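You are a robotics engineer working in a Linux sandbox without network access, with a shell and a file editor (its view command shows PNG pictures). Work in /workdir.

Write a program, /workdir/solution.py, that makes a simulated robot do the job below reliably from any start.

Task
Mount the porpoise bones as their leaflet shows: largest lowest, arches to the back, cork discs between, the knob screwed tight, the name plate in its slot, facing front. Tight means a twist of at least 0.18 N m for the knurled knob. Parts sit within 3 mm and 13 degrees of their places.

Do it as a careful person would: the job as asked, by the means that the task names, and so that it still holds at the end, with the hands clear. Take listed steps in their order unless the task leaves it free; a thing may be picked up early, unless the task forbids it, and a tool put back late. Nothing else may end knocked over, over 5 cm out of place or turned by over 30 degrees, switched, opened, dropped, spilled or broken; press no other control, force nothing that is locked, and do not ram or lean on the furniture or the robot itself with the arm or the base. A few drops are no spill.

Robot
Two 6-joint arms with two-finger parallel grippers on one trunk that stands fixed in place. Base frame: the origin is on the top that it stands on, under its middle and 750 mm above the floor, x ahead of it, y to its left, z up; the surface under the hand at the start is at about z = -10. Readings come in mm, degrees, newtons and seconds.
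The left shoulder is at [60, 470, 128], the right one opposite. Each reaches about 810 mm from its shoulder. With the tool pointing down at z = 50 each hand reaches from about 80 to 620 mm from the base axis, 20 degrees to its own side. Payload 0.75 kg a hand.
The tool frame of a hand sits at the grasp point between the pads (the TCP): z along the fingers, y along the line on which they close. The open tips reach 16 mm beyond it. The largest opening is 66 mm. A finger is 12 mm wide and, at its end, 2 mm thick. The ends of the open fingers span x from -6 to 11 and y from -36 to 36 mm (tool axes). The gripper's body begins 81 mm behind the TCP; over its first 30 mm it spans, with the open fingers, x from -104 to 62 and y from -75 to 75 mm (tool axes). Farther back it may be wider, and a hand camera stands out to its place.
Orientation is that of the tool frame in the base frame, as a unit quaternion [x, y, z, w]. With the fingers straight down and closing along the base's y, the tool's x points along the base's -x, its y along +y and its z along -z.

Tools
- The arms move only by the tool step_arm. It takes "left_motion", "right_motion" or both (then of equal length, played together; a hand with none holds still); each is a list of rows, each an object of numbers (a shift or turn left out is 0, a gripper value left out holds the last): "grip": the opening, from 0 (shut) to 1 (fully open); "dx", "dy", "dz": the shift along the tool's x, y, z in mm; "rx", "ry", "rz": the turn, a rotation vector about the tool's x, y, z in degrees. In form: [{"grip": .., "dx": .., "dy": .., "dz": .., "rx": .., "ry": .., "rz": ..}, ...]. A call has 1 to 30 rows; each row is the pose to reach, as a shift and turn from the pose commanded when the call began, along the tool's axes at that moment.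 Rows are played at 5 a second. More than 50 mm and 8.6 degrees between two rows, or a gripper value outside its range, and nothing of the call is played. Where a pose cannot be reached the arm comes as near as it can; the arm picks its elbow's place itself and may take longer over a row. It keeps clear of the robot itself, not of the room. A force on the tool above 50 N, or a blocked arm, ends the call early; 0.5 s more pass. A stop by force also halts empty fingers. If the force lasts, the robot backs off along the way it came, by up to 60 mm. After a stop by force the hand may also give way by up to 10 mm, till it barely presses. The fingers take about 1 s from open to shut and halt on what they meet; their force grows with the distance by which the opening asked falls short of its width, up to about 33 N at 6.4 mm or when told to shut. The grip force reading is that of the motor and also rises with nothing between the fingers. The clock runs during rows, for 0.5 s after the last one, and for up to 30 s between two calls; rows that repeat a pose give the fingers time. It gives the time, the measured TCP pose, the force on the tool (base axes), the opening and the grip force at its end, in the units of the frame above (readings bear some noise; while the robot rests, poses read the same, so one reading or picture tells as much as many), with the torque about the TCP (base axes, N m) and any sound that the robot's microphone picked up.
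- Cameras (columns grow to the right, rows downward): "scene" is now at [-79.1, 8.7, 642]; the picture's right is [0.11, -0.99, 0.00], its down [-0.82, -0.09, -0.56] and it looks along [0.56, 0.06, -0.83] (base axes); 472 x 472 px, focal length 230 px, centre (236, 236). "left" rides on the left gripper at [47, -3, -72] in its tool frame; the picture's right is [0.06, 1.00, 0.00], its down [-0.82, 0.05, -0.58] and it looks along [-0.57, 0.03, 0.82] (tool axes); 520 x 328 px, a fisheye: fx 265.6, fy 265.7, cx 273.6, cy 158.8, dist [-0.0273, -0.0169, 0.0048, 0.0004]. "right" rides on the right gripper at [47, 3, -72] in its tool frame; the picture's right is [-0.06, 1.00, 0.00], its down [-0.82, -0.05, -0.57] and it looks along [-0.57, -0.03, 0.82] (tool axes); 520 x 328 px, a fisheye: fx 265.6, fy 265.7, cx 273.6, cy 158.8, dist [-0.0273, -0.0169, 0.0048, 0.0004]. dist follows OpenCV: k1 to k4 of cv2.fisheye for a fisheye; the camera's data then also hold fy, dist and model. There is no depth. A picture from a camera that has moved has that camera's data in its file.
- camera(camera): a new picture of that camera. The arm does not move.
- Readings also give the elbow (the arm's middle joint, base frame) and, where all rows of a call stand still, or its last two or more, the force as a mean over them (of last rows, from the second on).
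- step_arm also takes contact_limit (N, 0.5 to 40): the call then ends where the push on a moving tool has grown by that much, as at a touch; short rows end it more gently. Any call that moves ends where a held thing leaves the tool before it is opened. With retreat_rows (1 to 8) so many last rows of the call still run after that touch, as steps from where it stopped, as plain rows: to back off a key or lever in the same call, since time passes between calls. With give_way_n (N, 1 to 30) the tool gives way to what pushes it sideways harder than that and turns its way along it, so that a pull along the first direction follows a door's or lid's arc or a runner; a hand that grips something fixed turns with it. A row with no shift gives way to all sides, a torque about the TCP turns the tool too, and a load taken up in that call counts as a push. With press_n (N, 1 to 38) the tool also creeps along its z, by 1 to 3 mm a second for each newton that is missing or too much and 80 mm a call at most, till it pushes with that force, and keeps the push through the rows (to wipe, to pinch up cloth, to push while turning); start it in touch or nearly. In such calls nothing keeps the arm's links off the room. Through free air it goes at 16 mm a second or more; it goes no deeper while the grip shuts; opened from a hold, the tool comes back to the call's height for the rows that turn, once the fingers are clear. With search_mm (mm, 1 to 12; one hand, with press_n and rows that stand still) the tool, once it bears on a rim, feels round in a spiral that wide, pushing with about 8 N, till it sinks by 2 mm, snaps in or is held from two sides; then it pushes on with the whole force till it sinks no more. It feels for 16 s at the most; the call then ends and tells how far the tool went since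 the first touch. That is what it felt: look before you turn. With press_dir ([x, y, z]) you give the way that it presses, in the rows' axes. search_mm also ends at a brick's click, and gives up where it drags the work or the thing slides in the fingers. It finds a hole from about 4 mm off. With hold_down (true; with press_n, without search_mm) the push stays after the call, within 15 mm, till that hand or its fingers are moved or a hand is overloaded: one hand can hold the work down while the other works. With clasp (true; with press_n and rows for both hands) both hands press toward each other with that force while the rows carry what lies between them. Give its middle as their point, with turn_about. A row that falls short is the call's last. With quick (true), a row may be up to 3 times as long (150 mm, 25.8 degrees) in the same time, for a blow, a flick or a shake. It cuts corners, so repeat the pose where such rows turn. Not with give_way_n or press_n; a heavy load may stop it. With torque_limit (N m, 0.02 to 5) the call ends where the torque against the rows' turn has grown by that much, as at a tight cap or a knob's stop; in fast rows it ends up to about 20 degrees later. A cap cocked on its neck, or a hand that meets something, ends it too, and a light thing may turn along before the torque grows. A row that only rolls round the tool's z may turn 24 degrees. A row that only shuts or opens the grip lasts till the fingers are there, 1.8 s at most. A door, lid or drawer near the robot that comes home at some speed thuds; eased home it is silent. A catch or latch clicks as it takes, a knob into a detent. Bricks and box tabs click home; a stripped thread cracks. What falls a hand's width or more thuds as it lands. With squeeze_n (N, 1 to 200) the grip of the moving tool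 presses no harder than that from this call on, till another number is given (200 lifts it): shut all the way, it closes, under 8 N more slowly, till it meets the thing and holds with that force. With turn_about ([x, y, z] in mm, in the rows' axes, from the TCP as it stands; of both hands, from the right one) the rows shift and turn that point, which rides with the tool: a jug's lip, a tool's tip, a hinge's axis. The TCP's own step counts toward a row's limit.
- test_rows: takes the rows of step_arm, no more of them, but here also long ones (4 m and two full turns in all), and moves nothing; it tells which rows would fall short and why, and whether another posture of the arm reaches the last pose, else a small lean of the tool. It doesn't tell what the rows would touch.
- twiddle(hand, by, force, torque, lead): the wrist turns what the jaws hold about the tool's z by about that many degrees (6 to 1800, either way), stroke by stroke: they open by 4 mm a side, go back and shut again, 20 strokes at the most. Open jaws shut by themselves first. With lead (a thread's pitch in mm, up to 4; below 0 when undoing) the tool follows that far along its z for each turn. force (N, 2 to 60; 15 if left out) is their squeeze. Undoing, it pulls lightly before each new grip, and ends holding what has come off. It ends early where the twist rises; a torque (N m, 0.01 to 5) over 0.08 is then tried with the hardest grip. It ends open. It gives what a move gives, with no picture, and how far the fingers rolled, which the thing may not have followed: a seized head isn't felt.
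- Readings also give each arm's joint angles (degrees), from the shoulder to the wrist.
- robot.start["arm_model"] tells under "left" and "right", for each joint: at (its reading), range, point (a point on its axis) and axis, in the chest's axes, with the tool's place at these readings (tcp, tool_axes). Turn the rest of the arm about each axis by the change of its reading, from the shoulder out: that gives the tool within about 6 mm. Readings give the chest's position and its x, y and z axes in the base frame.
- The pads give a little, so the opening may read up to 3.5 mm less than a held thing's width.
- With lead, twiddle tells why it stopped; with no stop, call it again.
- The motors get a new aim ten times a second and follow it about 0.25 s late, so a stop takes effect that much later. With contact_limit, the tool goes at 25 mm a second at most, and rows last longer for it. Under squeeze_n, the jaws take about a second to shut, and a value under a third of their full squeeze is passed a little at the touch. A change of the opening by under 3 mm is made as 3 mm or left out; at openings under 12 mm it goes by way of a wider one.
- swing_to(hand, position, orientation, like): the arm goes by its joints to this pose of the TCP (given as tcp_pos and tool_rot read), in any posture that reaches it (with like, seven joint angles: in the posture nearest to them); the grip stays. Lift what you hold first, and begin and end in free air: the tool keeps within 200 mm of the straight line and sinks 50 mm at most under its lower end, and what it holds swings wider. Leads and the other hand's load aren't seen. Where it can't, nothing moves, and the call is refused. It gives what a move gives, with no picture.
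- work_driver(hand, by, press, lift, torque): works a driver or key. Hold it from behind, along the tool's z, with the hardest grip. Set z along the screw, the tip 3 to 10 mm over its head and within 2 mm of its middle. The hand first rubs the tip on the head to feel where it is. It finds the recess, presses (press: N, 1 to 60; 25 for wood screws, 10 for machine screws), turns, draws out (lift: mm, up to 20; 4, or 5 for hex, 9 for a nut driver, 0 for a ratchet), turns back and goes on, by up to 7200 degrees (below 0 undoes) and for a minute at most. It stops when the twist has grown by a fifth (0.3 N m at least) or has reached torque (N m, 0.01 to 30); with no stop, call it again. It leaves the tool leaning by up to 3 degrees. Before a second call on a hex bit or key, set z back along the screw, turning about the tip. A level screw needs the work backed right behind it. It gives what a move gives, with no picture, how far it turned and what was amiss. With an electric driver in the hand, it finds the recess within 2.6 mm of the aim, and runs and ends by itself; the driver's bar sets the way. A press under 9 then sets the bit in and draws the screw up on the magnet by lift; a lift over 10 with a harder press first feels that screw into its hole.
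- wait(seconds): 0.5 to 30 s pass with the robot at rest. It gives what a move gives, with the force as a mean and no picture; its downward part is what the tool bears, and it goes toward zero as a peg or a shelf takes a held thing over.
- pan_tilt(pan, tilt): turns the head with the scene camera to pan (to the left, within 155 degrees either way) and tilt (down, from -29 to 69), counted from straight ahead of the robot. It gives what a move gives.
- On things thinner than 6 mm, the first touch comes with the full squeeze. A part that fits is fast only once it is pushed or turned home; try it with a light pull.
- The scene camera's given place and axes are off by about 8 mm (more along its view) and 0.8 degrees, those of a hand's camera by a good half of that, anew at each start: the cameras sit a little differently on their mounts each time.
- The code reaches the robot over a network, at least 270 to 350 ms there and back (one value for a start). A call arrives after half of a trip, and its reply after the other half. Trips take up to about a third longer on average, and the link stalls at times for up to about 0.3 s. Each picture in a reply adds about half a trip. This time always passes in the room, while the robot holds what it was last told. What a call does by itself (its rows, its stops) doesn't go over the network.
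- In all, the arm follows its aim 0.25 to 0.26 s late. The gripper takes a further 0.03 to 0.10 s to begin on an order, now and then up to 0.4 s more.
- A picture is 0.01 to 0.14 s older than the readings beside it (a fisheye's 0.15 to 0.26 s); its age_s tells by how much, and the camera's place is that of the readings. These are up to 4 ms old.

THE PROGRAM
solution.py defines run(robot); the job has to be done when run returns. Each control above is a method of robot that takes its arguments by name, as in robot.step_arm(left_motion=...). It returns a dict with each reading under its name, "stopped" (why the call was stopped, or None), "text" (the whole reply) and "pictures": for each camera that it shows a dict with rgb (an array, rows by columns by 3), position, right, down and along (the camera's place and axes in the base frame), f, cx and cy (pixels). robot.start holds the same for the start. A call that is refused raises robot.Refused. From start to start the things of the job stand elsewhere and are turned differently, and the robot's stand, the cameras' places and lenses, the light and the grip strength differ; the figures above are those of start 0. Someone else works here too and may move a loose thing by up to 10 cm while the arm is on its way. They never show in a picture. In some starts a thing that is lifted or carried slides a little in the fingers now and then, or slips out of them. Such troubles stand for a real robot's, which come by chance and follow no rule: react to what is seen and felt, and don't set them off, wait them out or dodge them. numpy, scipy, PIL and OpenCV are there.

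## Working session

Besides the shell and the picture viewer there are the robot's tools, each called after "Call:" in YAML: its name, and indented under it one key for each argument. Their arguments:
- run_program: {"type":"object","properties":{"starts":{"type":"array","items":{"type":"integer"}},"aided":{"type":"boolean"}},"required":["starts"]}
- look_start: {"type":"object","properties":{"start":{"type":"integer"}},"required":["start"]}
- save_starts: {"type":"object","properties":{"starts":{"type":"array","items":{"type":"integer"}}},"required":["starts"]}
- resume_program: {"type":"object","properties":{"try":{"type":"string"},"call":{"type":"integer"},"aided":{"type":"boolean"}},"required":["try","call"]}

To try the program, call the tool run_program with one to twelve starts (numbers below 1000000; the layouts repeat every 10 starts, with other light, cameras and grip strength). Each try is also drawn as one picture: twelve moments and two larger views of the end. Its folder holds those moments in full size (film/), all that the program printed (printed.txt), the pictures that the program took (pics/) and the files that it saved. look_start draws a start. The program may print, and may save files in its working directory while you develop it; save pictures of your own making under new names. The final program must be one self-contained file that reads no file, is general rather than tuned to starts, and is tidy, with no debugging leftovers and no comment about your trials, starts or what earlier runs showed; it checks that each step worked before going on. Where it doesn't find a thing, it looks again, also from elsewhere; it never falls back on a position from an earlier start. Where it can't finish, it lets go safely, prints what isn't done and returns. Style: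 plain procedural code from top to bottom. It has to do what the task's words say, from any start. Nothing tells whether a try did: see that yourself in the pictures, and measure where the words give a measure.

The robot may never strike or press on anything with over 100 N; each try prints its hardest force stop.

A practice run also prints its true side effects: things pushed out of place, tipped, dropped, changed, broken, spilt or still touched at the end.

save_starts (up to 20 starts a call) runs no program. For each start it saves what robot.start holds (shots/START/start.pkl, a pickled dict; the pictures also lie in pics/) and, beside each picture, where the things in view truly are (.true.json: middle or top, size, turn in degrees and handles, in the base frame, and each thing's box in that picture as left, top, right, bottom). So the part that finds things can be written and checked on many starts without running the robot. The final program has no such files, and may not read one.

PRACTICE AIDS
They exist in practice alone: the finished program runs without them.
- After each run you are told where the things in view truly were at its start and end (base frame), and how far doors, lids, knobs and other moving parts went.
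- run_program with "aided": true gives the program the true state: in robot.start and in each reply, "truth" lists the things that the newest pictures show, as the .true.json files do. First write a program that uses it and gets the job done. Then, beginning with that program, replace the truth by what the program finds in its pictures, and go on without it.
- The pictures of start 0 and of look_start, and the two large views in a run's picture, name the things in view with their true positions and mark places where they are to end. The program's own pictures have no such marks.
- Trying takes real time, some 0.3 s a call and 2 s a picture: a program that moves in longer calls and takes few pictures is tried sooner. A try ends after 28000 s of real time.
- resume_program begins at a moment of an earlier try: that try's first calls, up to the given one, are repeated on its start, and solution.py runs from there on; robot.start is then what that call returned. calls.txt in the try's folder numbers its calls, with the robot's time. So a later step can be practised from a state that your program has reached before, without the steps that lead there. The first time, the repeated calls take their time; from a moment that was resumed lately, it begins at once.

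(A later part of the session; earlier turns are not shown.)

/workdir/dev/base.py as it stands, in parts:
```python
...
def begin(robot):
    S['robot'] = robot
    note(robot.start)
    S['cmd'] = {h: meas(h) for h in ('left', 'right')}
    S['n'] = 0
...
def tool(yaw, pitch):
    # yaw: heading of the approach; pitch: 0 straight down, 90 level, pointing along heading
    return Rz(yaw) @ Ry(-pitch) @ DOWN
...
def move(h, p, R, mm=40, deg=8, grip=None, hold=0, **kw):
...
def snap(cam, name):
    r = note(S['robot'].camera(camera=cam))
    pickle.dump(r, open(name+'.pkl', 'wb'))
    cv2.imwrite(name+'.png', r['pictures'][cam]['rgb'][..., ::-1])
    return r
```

```bash
cd /workdir; ls -R runs/003_start0 | head -120; head -c 5000 runs/003_start0/printed.txt; cat runs/003_start0/calls.txt | head
```

```text
runs/003_start0:
b1.pkl
b1.png
b2.pkl
b2.png
b3.pkl
b3.png
b4.pkl
b4.png
calls.txt
disc.pkl
disc.png
disc2.pkl
disc2.png
film
film.png
knob.pkl
knob.png
knob2.pkl
knob2.png
leaf1.pkl
leaf1.png
leaf2.pkl
leaf2.png
leaf3.pkl
leaf3.png
pics
plate.pkl
plate.png
plate2.pkl
plate2.png
printed.txt
rod0.pkl
rod0.png
rod1.pkl
rod1.png
rod2.pkl
rod2.png
sc.pkl
sc.png
slot.pkl
slot.png
solution.py

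runs/003_start0/film:
00_0s.png
01_2s.png
02_8s.png
03_13s.png
04_19s.png
05_27s.png
06_41s.png
07_47s.png
08_52s.png
09_59s.png
10_65s.png
11_67s.png

runs/003_start0/pics:
000_left.json
000_left.png
000_right.json
000_right.png
000_scene.json
000_scene.png
002_scene.json
002_scene.png
005_left.json
005_left.png
008_left.json
008_left.png
010_left.json
010_left.png
013_left.json
013_left.png
015_left.json
015_left.png
019_left.json
019_left.png
021_left.json
021_left.png
026_left.json
026_left.png
029_left.json
029_left.png
032_left.json
032_left.png
035_left.json
035_left.png
037_left.json
037_left.png
040_left.json
040_left.png
042_left.json
042_left.png
044_left.json
044_left.png
050_right.json
050_right.png
052_right.json
052_right.png
[{'name': 'largest vertebra', 'centre': [414.0, -162.0, 8.0], 'size': [120.0, 85.0, 24.0], 'yaw': -84.0, 'tilt': 0, 'foot_top_z': [-4.0, 20.0]}, {'name': 'cork disc', 'centre': [192.0, 98.0, 7.0], 'size': [24.0, 24.0, 5.0], 'yaw': -88.0, 'tilt': 0, 'foot_top_z': [5.0, 9.0]}]
move left [300 250 260] err [ 0.1  1.2 -1.8] rot [-0.3  0.   0.2] F [2.2, -1.7, 1.4] w 66.0 None [] t 2.1
t: 2.1
left_tcp_pos: [300.1, 251.2, 258.2]
left_tool_rot: [-0.002, 1.0, -0.003, 0.0]
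left_wrist_force: [2.2, -1.7, 1.4]
left_torque: [0.02, -0.01, 0.03]
left_gripper_width: 66.0
left_finger_force: 0.1
left_joint angles: [42.2, -6.4, 0.0, 91.6, 0.3, 94.7, 42.3]
left_elbow: [79.2, 453.1, 433.2]
right_tcp_pos: [331.3, -254.9, 265.9]
right_tool_rot: [-0.002, 1.0, -0.007, -0.009]
right_wrist_force: [-0.5, 1.1, 0.4]
right_torque: [-0.01, 0.02, -0.01]
right_gripper_width: 66.0
right_finger_force: 0.0
right_joint angles: [38.4, -1.2, 0.0, 84.3, 0.0, 98.3, 38.1]
right_elbow: [102.0, -437.1, 428.9]
left joints allow a turn about the tool's z of: [210.0, -130.0]
chest position: [0.1, 0.0, 128.2]
chest axes: [[1.0, 0.0, 0.0], [0.0, 1.0, 0.0], [0.0, 0.0, 1.0]]
head pan, tilt: [6.1, 55.7]
move left [300 200 300] err [-3.8  8.  -1.9] rot [-0.6  0.2 -0.2] F [-1.9, 2.8, -2.1] w 66.0 None [] t 3.8
move left [380  90 260] err [-2.7  3.8 -3.3] rot [0.1 0.6 0. ] F [-2.2, 3.2, -1.9] w 66.0 None [] t 6.1
move left [380 120 220] err [-3.5 -1.7 -5.2] rot [ 0.2  0.7 -0.2] F [1.1, -3.7, 0.7] w 66.0 None [] t 8.2
move left [390 150 140] err [-0.7 -1.9  1.5] rot [-0.7  0.1 -0.4] F [0.8, -0.7, 1.0] w 66.0 None [] t 10.6
move left [390 231 100] err [-4.6  1.3  0. ] rot [-0.5  0.2  0.3] F [-2.3, 1.9, -0.3] w 66.0 None [] t 13.4
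move left [390 231  45] err [-0.2 -2.1  7.7] rot [-1.  -0.3  0.2] F [-0.4, -1.7, 1.0] w 66.0 None [] t 15.5
move left [390 231 100] err [-4.2  1.7 -6.7] rot [0.4 1.4 0.4] F [-0.7, -0.4, -2.2] w 66.0 None [] t 18.8
move left [390 231  45] err [ 1.7 -2.9  7.3] rot [-0.8 -0.3  0.4] F [0.4, 0.1, 1.5] w 66.0 None [] t 20.4
move left [390 231  45] err [-1.4 -4.5 -1.2] rot [-0.6  0.6 -0.4] F [2.4, -1.0, 0.2] w 66.0 None [] t 23.0
move left [390 231 100] err [-2.   2.7  1.3] rot [-0.6  0.1  0.1] F [-2.2, 1.8, 0.1] w 66.0 None [] t 26.5
move left [182 205 100] err [ 3.  -1.6 -2.3] rot [-0.3 -0.2  0.2] F [0.9, -2.7, 0.2] w 66.0 None [] t 28.9
move left [182 205  55] err [ 3.3 -3.3  4.3] rot [-1.  -0.6  0.2] F [0.0, -0.8, 0.4] w 66.0 None [] t 30.6
move left [182 205  55] err [ 2.3 -1.1  1.4] rot [-0.7 -0.2  0.4] F [0.2, -1.2, -0.5] w 66.0 None [] t 33.1
move left [192  98  60] err [-2.2  2.4  2.9] rot [-0.1 -0.2 -0.3] F [-1.7, 1.8, -0.3] w 66.0 None [] t 35.6
move left [192  98  40] err [ 1.  -3.5  6.6] rot [-0.9 -0.6 -0.2] F [-0.6, -0.9, 0.7] w 66.0 None [] t 37.1
move left [192  98  40] err [ 0.2 -1.7  0.3] rot [-0.1 -0.3 -0.1] F [0.3, -1.3, -1.6] w 66.0 None [] t 40.7
move left [230  31  70] err [-2.2  1.8  2.5] rot [ 0.1 -0.3 -0.6] F [-1.5, 2.7, -0.5] w 66.0 None [] t 44.0
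move left [230  60 200] err [ 0.   1.6 -0.5] rot [0.1 0.  0.7] F [0.9, -2.5, 0.3] w 66.0 None [] t 46.8
move left [290  60 200] err [-0.5  2.7 -0.8] rot [0.3 0.2 0.5] F [0.6, -3.1, 0.9] w 66.0 None [] t 48.9
move left [300  50 230] err [-3.1  3.1  1.1] rot [ 0.1 -0.2 -0.2] F [-2.0, 3.4, -1.6] w 66.0 None [] t 51.7
move left [300 250 260] err [-0.9  1.5  0.7] rot [-0.3  0.  -0.3] F [1.7, -2.0, 1.3] w 66.0 None [] t 54.4
move right [ 193 -164  100] err [0.2 1.  1.8] rot [ 0.3 -0.5  0.2] F [0.4, 0.9, 1.1] w 66.0 None [] t 56.9
move right [ 193 -164   50] err [1.5 4.1 2.7] rot [ 0.3 -0.5  0.3] F [0.9, 1.2, 1.1] w 66.0 None [] t 58.5
move right [ 193 -164   45] err [4.6 0.7 0.2] rot [-0.3 -0.7 -0.6] F [0.8, 2.0, 0.7] w 66.0 None [] t 62.0
move right [ 193 -164  200] err [-1.  -1.3 -1.4] rot [-0.6 -0.6  0.8] F [-1.1, -2.9, -1.2] w 66.0 None [] t 65.3
t: 66.8
left_tcp_pos: [299.0, 251.8, 261.1]
left_tool_rot: [0.002, 1.0, -0.005, -0.001]
left_wrist_force: [2.8, -1.9, 1.0]
left_torque: [0.01, -0.02, 0.01]
left_gripper_width: 66.0
left_finger_force: 0.1
left_joint angles: [42.1, -6.7, 0.0, 91.4, 0.5, 95.1, 41.9]
left_elbow: [77.9, 454.0, 433.1]
right_tcp_pos: [192.0, -165.3, 198.6]
right_tool_rot: [-0.007, 1.0, -0.005, 0.005]
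right_wrist_force: [-0.3, -2.4, -1.2]
right_torque: [0.0, -0.02, 0.01]
right_gripper_width: 66.0
right_finger_force: 0.1
right_joint angles: [67.1, -4.7, 0.0, 101.1, -0.8, 83.9, 66.3]
right_elbow: [74.0, -438.0, 432.3]
chest position: [0.1, 0.0, 128.2]
chest axes: [[1.0, 0.0, 0.0], [0.0, 1.0, 0.0], [0.0, 0.0, 1.0]]
head pan, tilt: [-0.1, 40.1]
1 2.1 s step_arm
2 2.4 s camera
3 3.8 s step_arm
4 6.1 s step_arm
5 6.4 s camera
6 8.2 s step_arm
7 8.6 s camera
8 10.6 s step_arm
9 10.9 s camera
10 13.4 s step_arm
```

View /workdir/runs/003_start0/film.png

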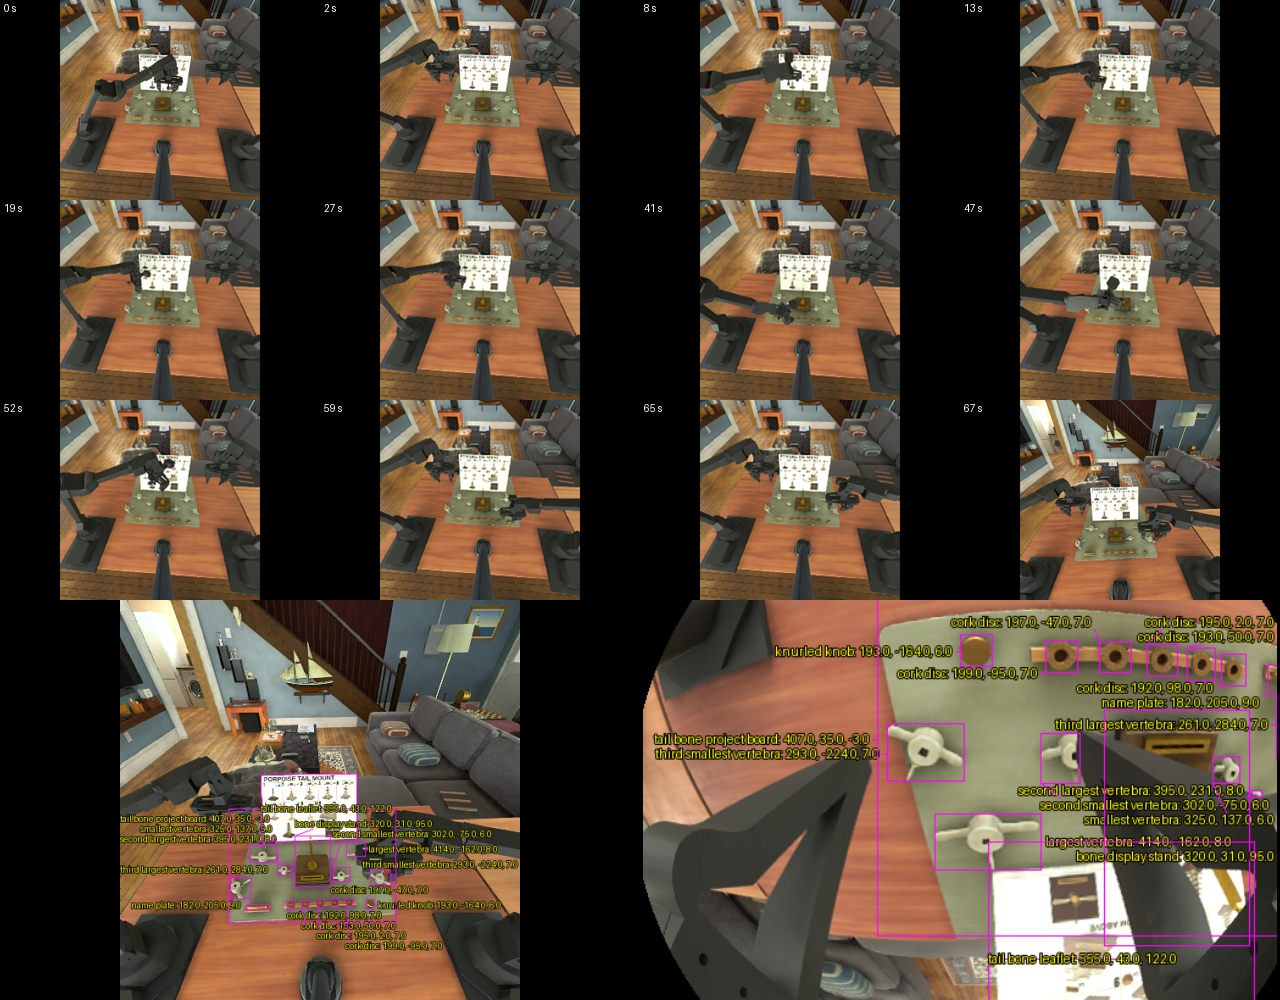

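```bash
cd /workdir; cat > dev/mont.py <<'EOF'
import sys
from PIL import Image, ImageDraw
def mont(files, out, cols=3, sc=1.0, rot=False):
    ims=[Image.open(f).convert('RGB') for f in files]
    if rot: ims=[m.rotate(180) for m in ims]
    ims=[m.resize((int(m.width*sc),int(m.height*sc)),Image.LANCZOS) for m in ims]
    w=max(m.width for m in ims);h=max(m.height for m in ims)
    W=Image.new('RGB',(w*cols,h*((len(ims)+cols-1)//cols)))
    for i,m in enumerate(ims):
        ImageDraw.Draw(m).text((3,3),files[i].split('/')[-1],fill=(255,255,0))
        W.paste(m,(w*(i%cols),h*(i//cols)))
    W.save(out)
if __name__=='__main__':
    mont(sys.argv[5:],sys.argv[1],int(sys.argv[2]),float(sys.argv[3]),int(sys.argv[4]))
EOF
cd runs/003_start0; python3 ../../dev/mont.py ../../v/a.png 2 1.8 1 leaf1.png leaf2.png leaf3.png slot.png;  python3 ../../dev/mont.py ../../v/b.png 2 1.8 0 b1.png b2.png b3.png b4.png plate.png plate2.png; python3 ../../dev/mont.py ../../v/c.png 2 1.8 0 disc.png disc2.png rod0.png rod1.png knob.png knob2.png
```

```text
(no output)
```

View /workdir/v/a.png

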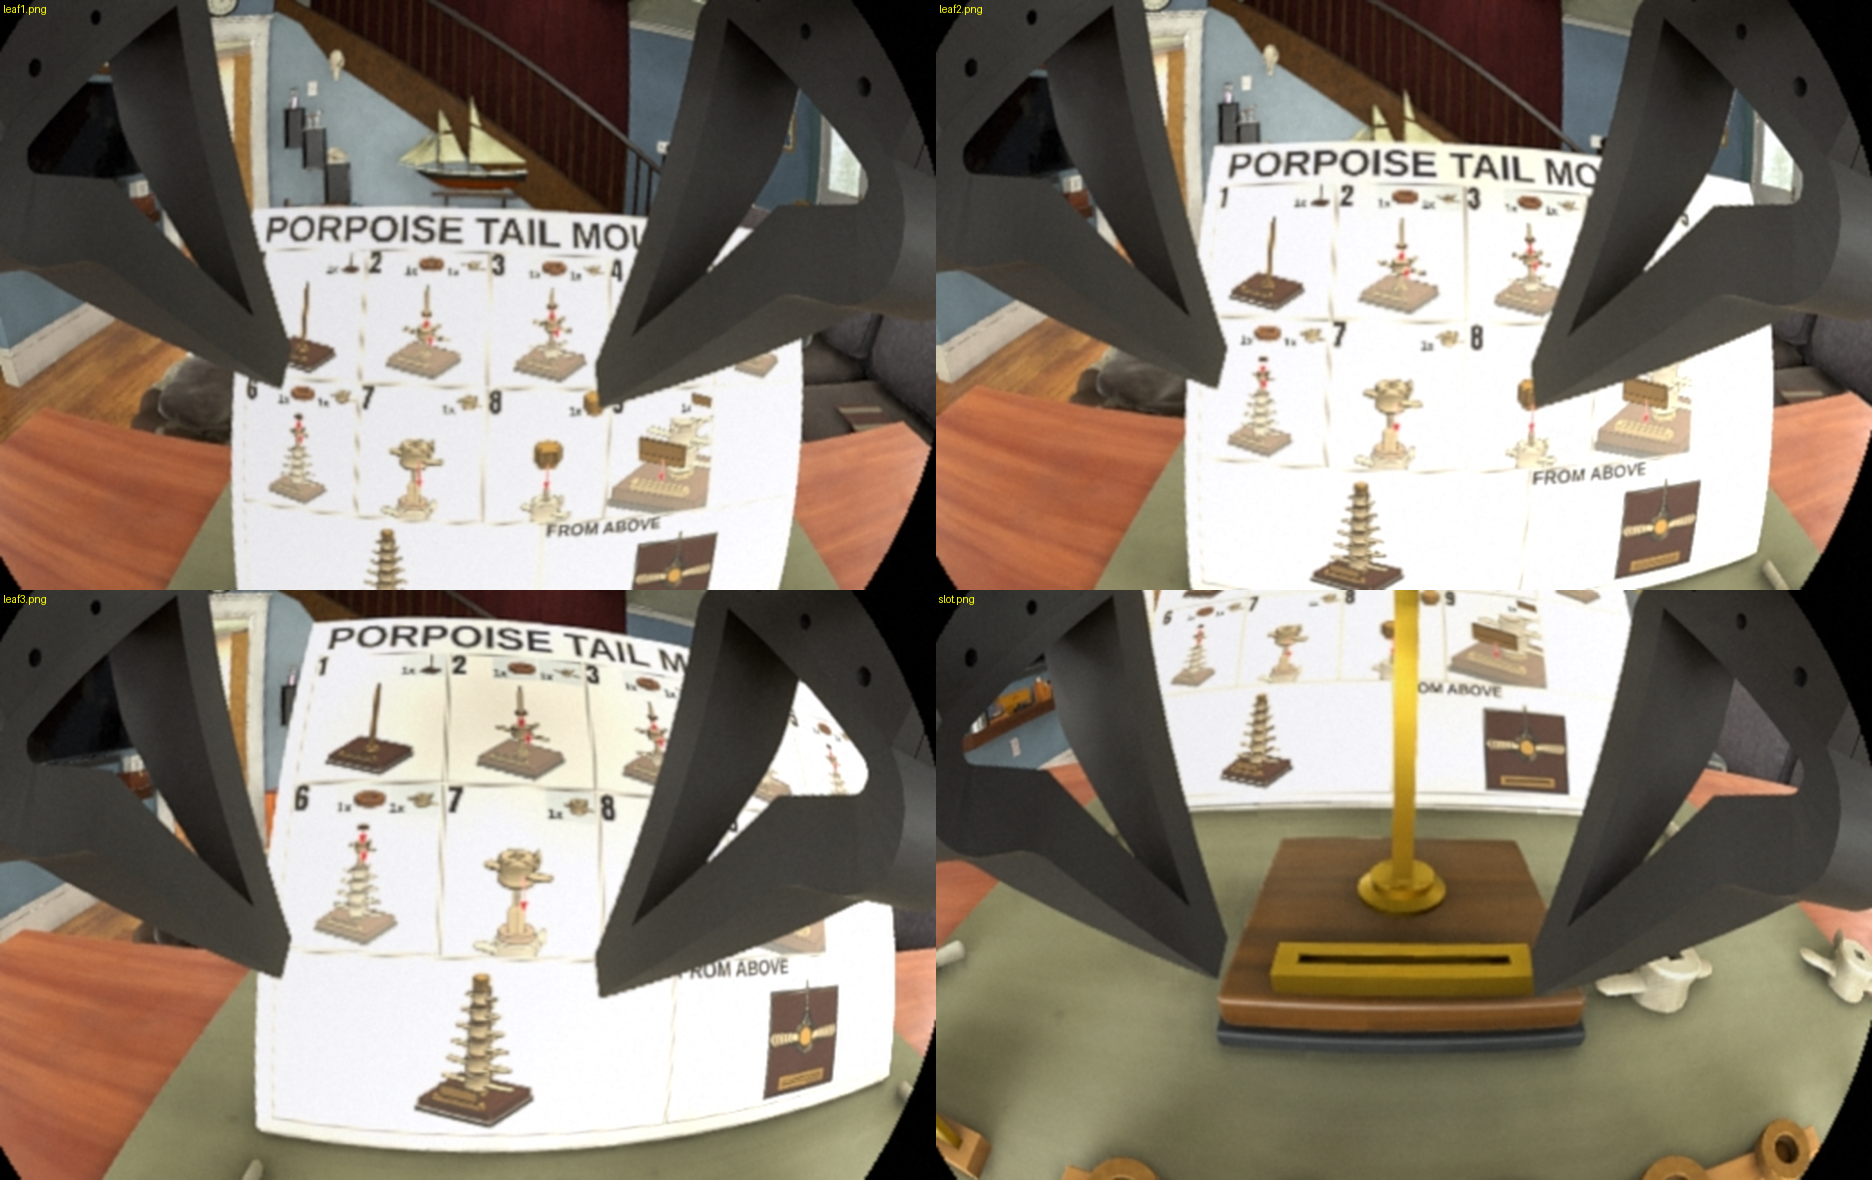

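View /workdir/v/b.png

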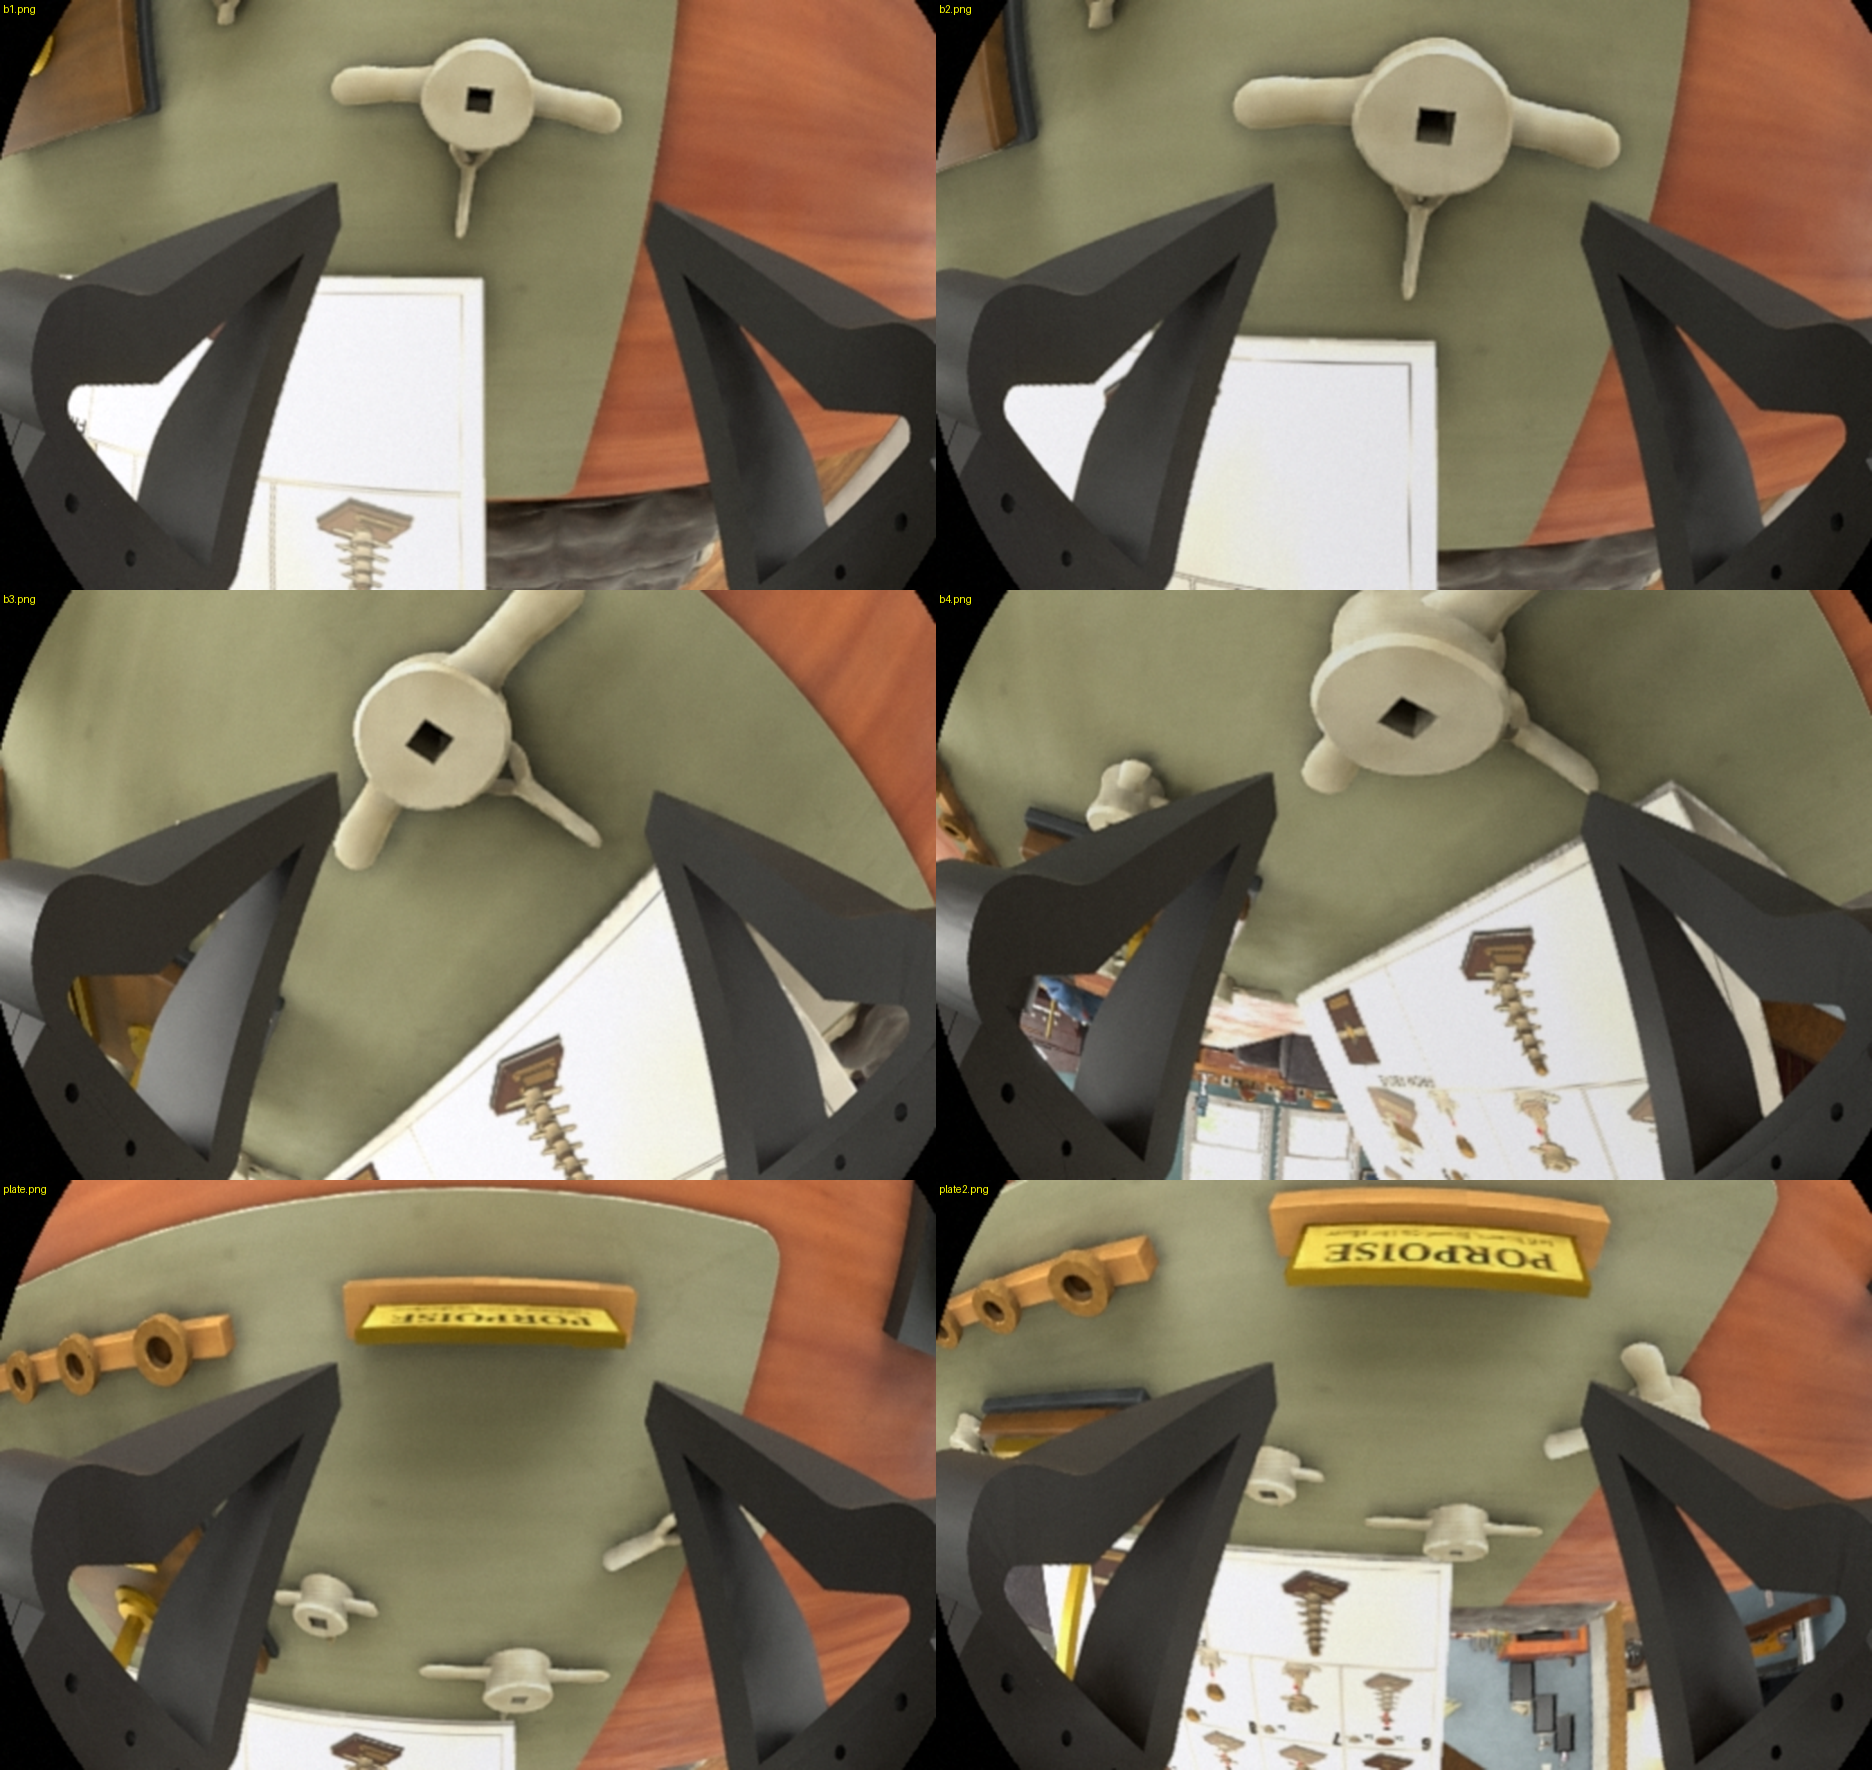

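View /workdir/v/c.png

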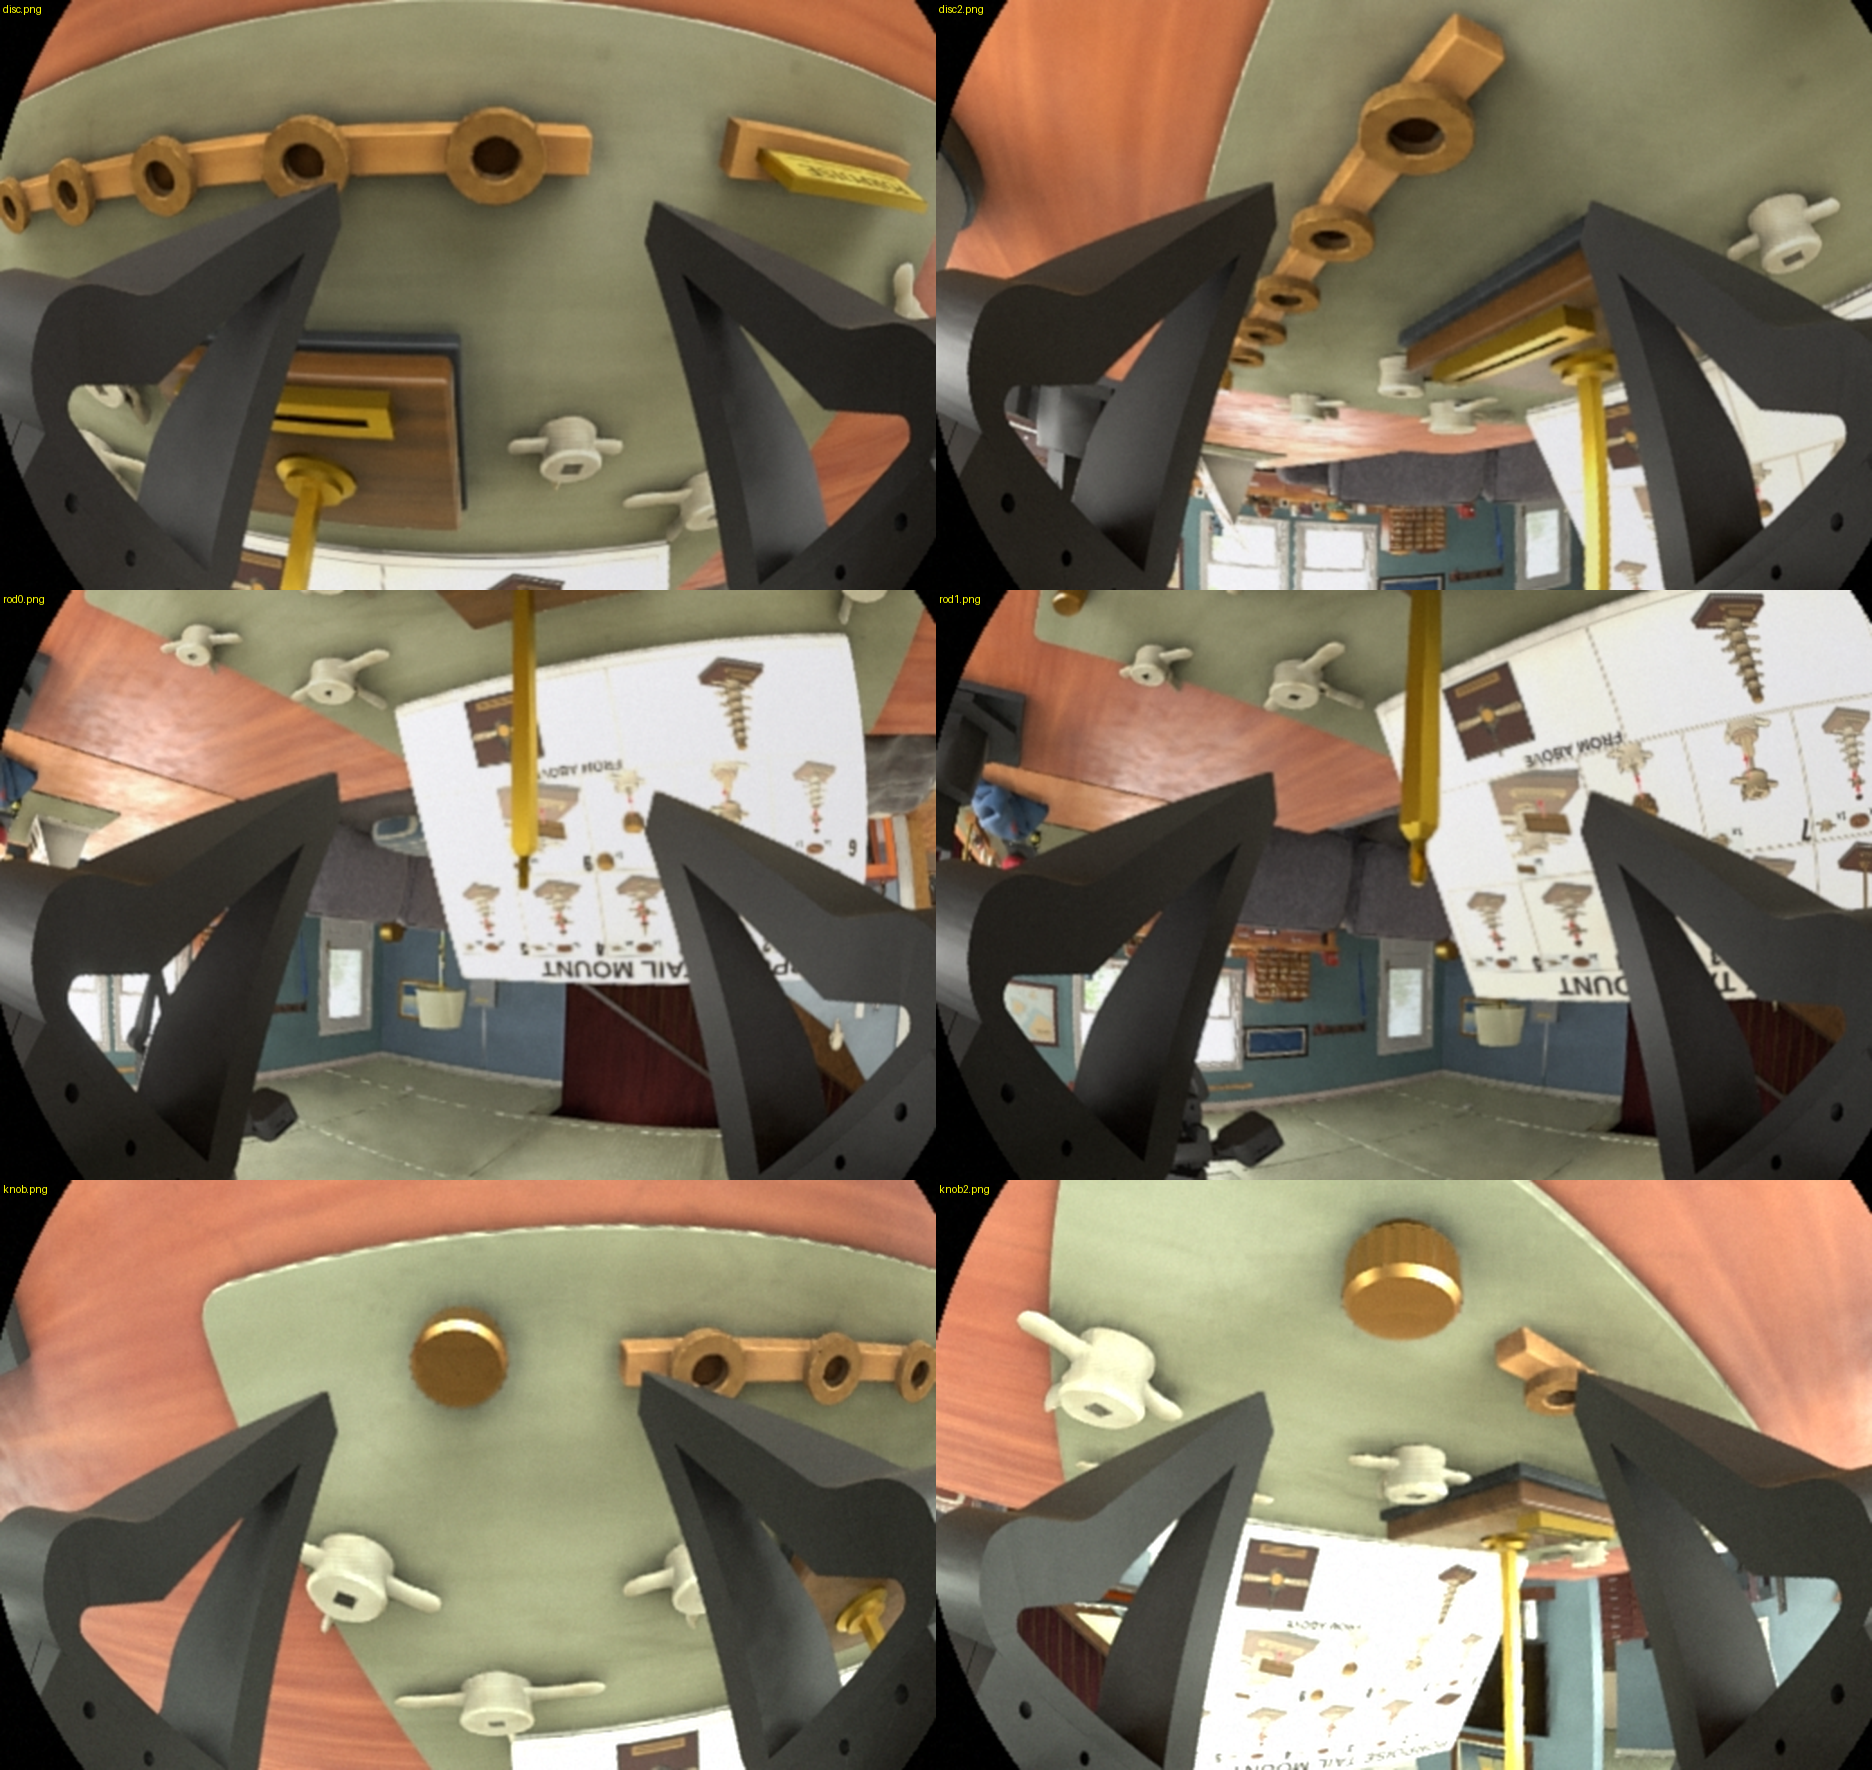

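```bash
cd /workdir && cat > dev/e2.py <<'EOF'
def run(robot):
    begin(robot)
    move('left', [250, 250, 330], tool(0, 0))
    move('left', [230, 130, 350], tool(-90, 55), hold=2)
    for y in (0, 45, 90, 135, 180):
        move('right', [230, -100, 270], tool(y, 0), hold=2); snap('left', 'g%d' % y)
    move('right', [230, -100, 270], tool(90, 0), hold=2, grip=0.35)
    move('right', [230, -100, 270], tool(90, 0), hold=4, grip=0.35); snap('left', 'h90')
    move('right', [230, -20, 330], tool(90, 90), hold=4, grip=0.35); snap('left', 'hfront')
    move('right', [230, -100, 270], tool(90, 0), hold=2)
    move('right', [230, -100, 270], tool(0, 0), hold=4, grip=0.35); snap('left', 'h0')
    move('right', [230, -10, 330], tool(0, 0), hold=4, grip=0.35); snap('left', 'h0near'); snap('scene', 'hs')
    move('right', [230, -10, 330], tool(0, 0), hold=4, grip=0.0); snap('left', 'h0near2'); snap('right', 'shut')
EOF
cat dev/base.py dev/e2.py > solution.py
```

```text
(no output)
```

Call:
run_program:
  starts: [0]

```text
start 0: the program ran to its end; ended at 45 s after 26 calls; force stops 0; side effects: none; picture: runs/004_start0/film.png
truly, at the start (base frame, mm): largest vertebra middle [414.0, -162.0, 8.0], turned -84.0 degrees; cork disc middle [192.0, 98.0, 7.0], turned -88.0 degrees; second largest vertebra middle [395.0, 231.0, 8.0], turned -94.0 degrees; cork disc middle [193.0, 50.0, 7.0], turned -88.0 degrees; third largest vertebra middle [261.0, 284.0, 7.0], turned -144.0 degrees; cork disc middle [195.0, 2.0, 7.0], turned -88.0 degrees; third smallest vertebra middle [293.0, -224.0, 7.0], turned -123.0 degrees; cork disc middle [197.0, -47.0, 7.0], turned -88.0 degrees; second smallest vertebra middle [302.0, -75.0, 6.0], turned -81.0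 degrees; cork disc middle [199.0, -95.0, 7.0], turned -88.0 degrees; smallest vertebra middle [325.0, 137.0, 6.0], turned -93.0 degrees; name plate middle [182.0, 205.0, 9.0], turned -88.0 degrees; knurled knob middle [193.0, -164.0, 6.0], turned -33.0 degrees; bone display stand middle [320.0, 31.0, 95.0], turned -88.0 degrees; tail bone project board middle [407.0, 35.0, -3.0], turned -88.0 degrees; tail bone leaflet middle [555.0, 43.0, 122.0], turned -88.0 degrees
truly, at the end (base frame, mm): largest vertebra middle [414.0, -162.0, 8.0], turned -84.0 degrees; cork disc middle [192.0, 98.0, 7.0], turned -88.0 degrees; second largest vertebra middle [395.0, 231.0, 8.0], turned -94.0 degrees; cork disc middle [193.0, 50.0, 7.0], turned -88.0 degrees; third largest vertebra middle [261.0, 284.0, 7.0], turned -144.0 degrees; cork disc middle [195.0, 2.0, 7.0], turned -88.0 degrees; third smallest vertebra middle [293.0, -224.0, 7.0], turned -123.0 degrees; cork disc middle [197.0, -47.0, 7.0], turned -88.0 degrees; second smallest vertebra middle [302.0, -75.0, 6.0], turned -81.0 degrees; cork disc middle [199.0, -95.0, 7.0], turned -88.0 degrees; smallest vertebra middle [325.0, 137.0, 6.0], turned -93.0 degrees; name plate middle [182.0, 205.0, 9.0], turned -88.0 degrees; knurled knob middle [193.0, -164.0, 6.0], turned -33.0 degrees; bone display stand middle [320.0, 31.0, 95.0], turned -88.0 degrees; tail bone project board middle [407.0, 35.0, -3.0], turned -88.0 degrees; tail bone leaflet middle [555.0, 43.0, 122.0], turned -88.0 degrees
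move left [250 250 330] err [-0.7  1.4 -0.6] rot [-0.5 -0.1  0.2] F [1.6, -1.6, 2.0] w 66.0 None [] t 2.1
move left [230 130 350] err [-2.9  2.3  6.5] rot [-0.6 -0.8 -0.2] F [-0.4, 0.3, 1.4] w 66.0 None [] t 6.0
move right [ 230 -100  270] err [-1.  -3.9 -5.1] rot [-0.5 -0.3  0.2] F [-0.8, -2.0, -2.8] w 66.0 None [] t 8.2
move right [ 230 -100  270] err [-0.1 -1.1 -2. ] rot [-0.3 -0.2 -0.6] F [-0.1, -0.8, 0.4] w 66.0 None [] t 11.2
move right [ 230 -100  270] err [ 0.6 -0.9 -2.4] rot [-0.5 -0.3 -0.5] F [-1.7, -1.8, -1.1] w 66.0 None [] t 14.2
move right [ 230 -100  270] err [ 0.2 -1.4 -2.4] rot [-0.6 -0.2 -0.5] F [-0.4, -1.0, -1.0] w 66.0 None [] t 17.2
move right [ 230 -100  270] err [ 1.   0.6 -0.6] rot [-0.1 -0.3 -0.5] F [1.0, 0.9, 1.1] w 66.0 None [] t 20.2
move right [ 230 -100  270] err [ 0.5 -1.3 -0.8] rot [-0.6 -0.4  0.3] F [-1.3, -3.1, -2.0] w 22.8 None [] t 24.4
move right [ 230 -100  270] err [ 0.5 -1.3 -0.8] rot [-0.7 -0.4  0.3] F [-1.0, -2.2, -1.1] w 22.8 None [] t 26.2
move right [230 -20 330] err [ 0.9 -1.5  3.4] rot [ 0.2 -0.7 -0.2] F [0.2, 0.5, 1.9] w 22.8 None [] t 30.7
move right [ 230 -100  270] err [ 2.1 -2.7 -0.8] rot [-0.5 -0.2 -0.2] F [-2.1, -3.1, -2.3] w 22.8 None [] t 34.8
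move right [ 230 -100  270] err [ 1.6 -1.4 -1.1] rot [-0.5 -0.3  0.2] F [-0.2, -1.9, -0.3] w 22.8 None [] t 38.9
move right [230 -10 330] err [  1.6 -26.5 -17.9] rot [-0.5 -0.3  0.1] F [1.1, 1.2, 0.5] w 22.8 None [] t 40.9
move right [230 -10 330] err [  2.  -25.8 -18. ] rot [-0.2 -0.5  0.1] F [0.0, 1.5, -0.5] w 0.0 None [] t 44.2
```

```bash
cd /workdir/runs/004_start0; python3 ../../dev/mont.py ../../v/a.png 2 1.8 1 g0.png g45.png g90.png g180.png h90.png hfront.png;  python3 ../../dev/mont.py ../../v/b.png 2 1.8 1 h0.png h0near.png h0near2.png shut.png
```

```text
(no output)
```

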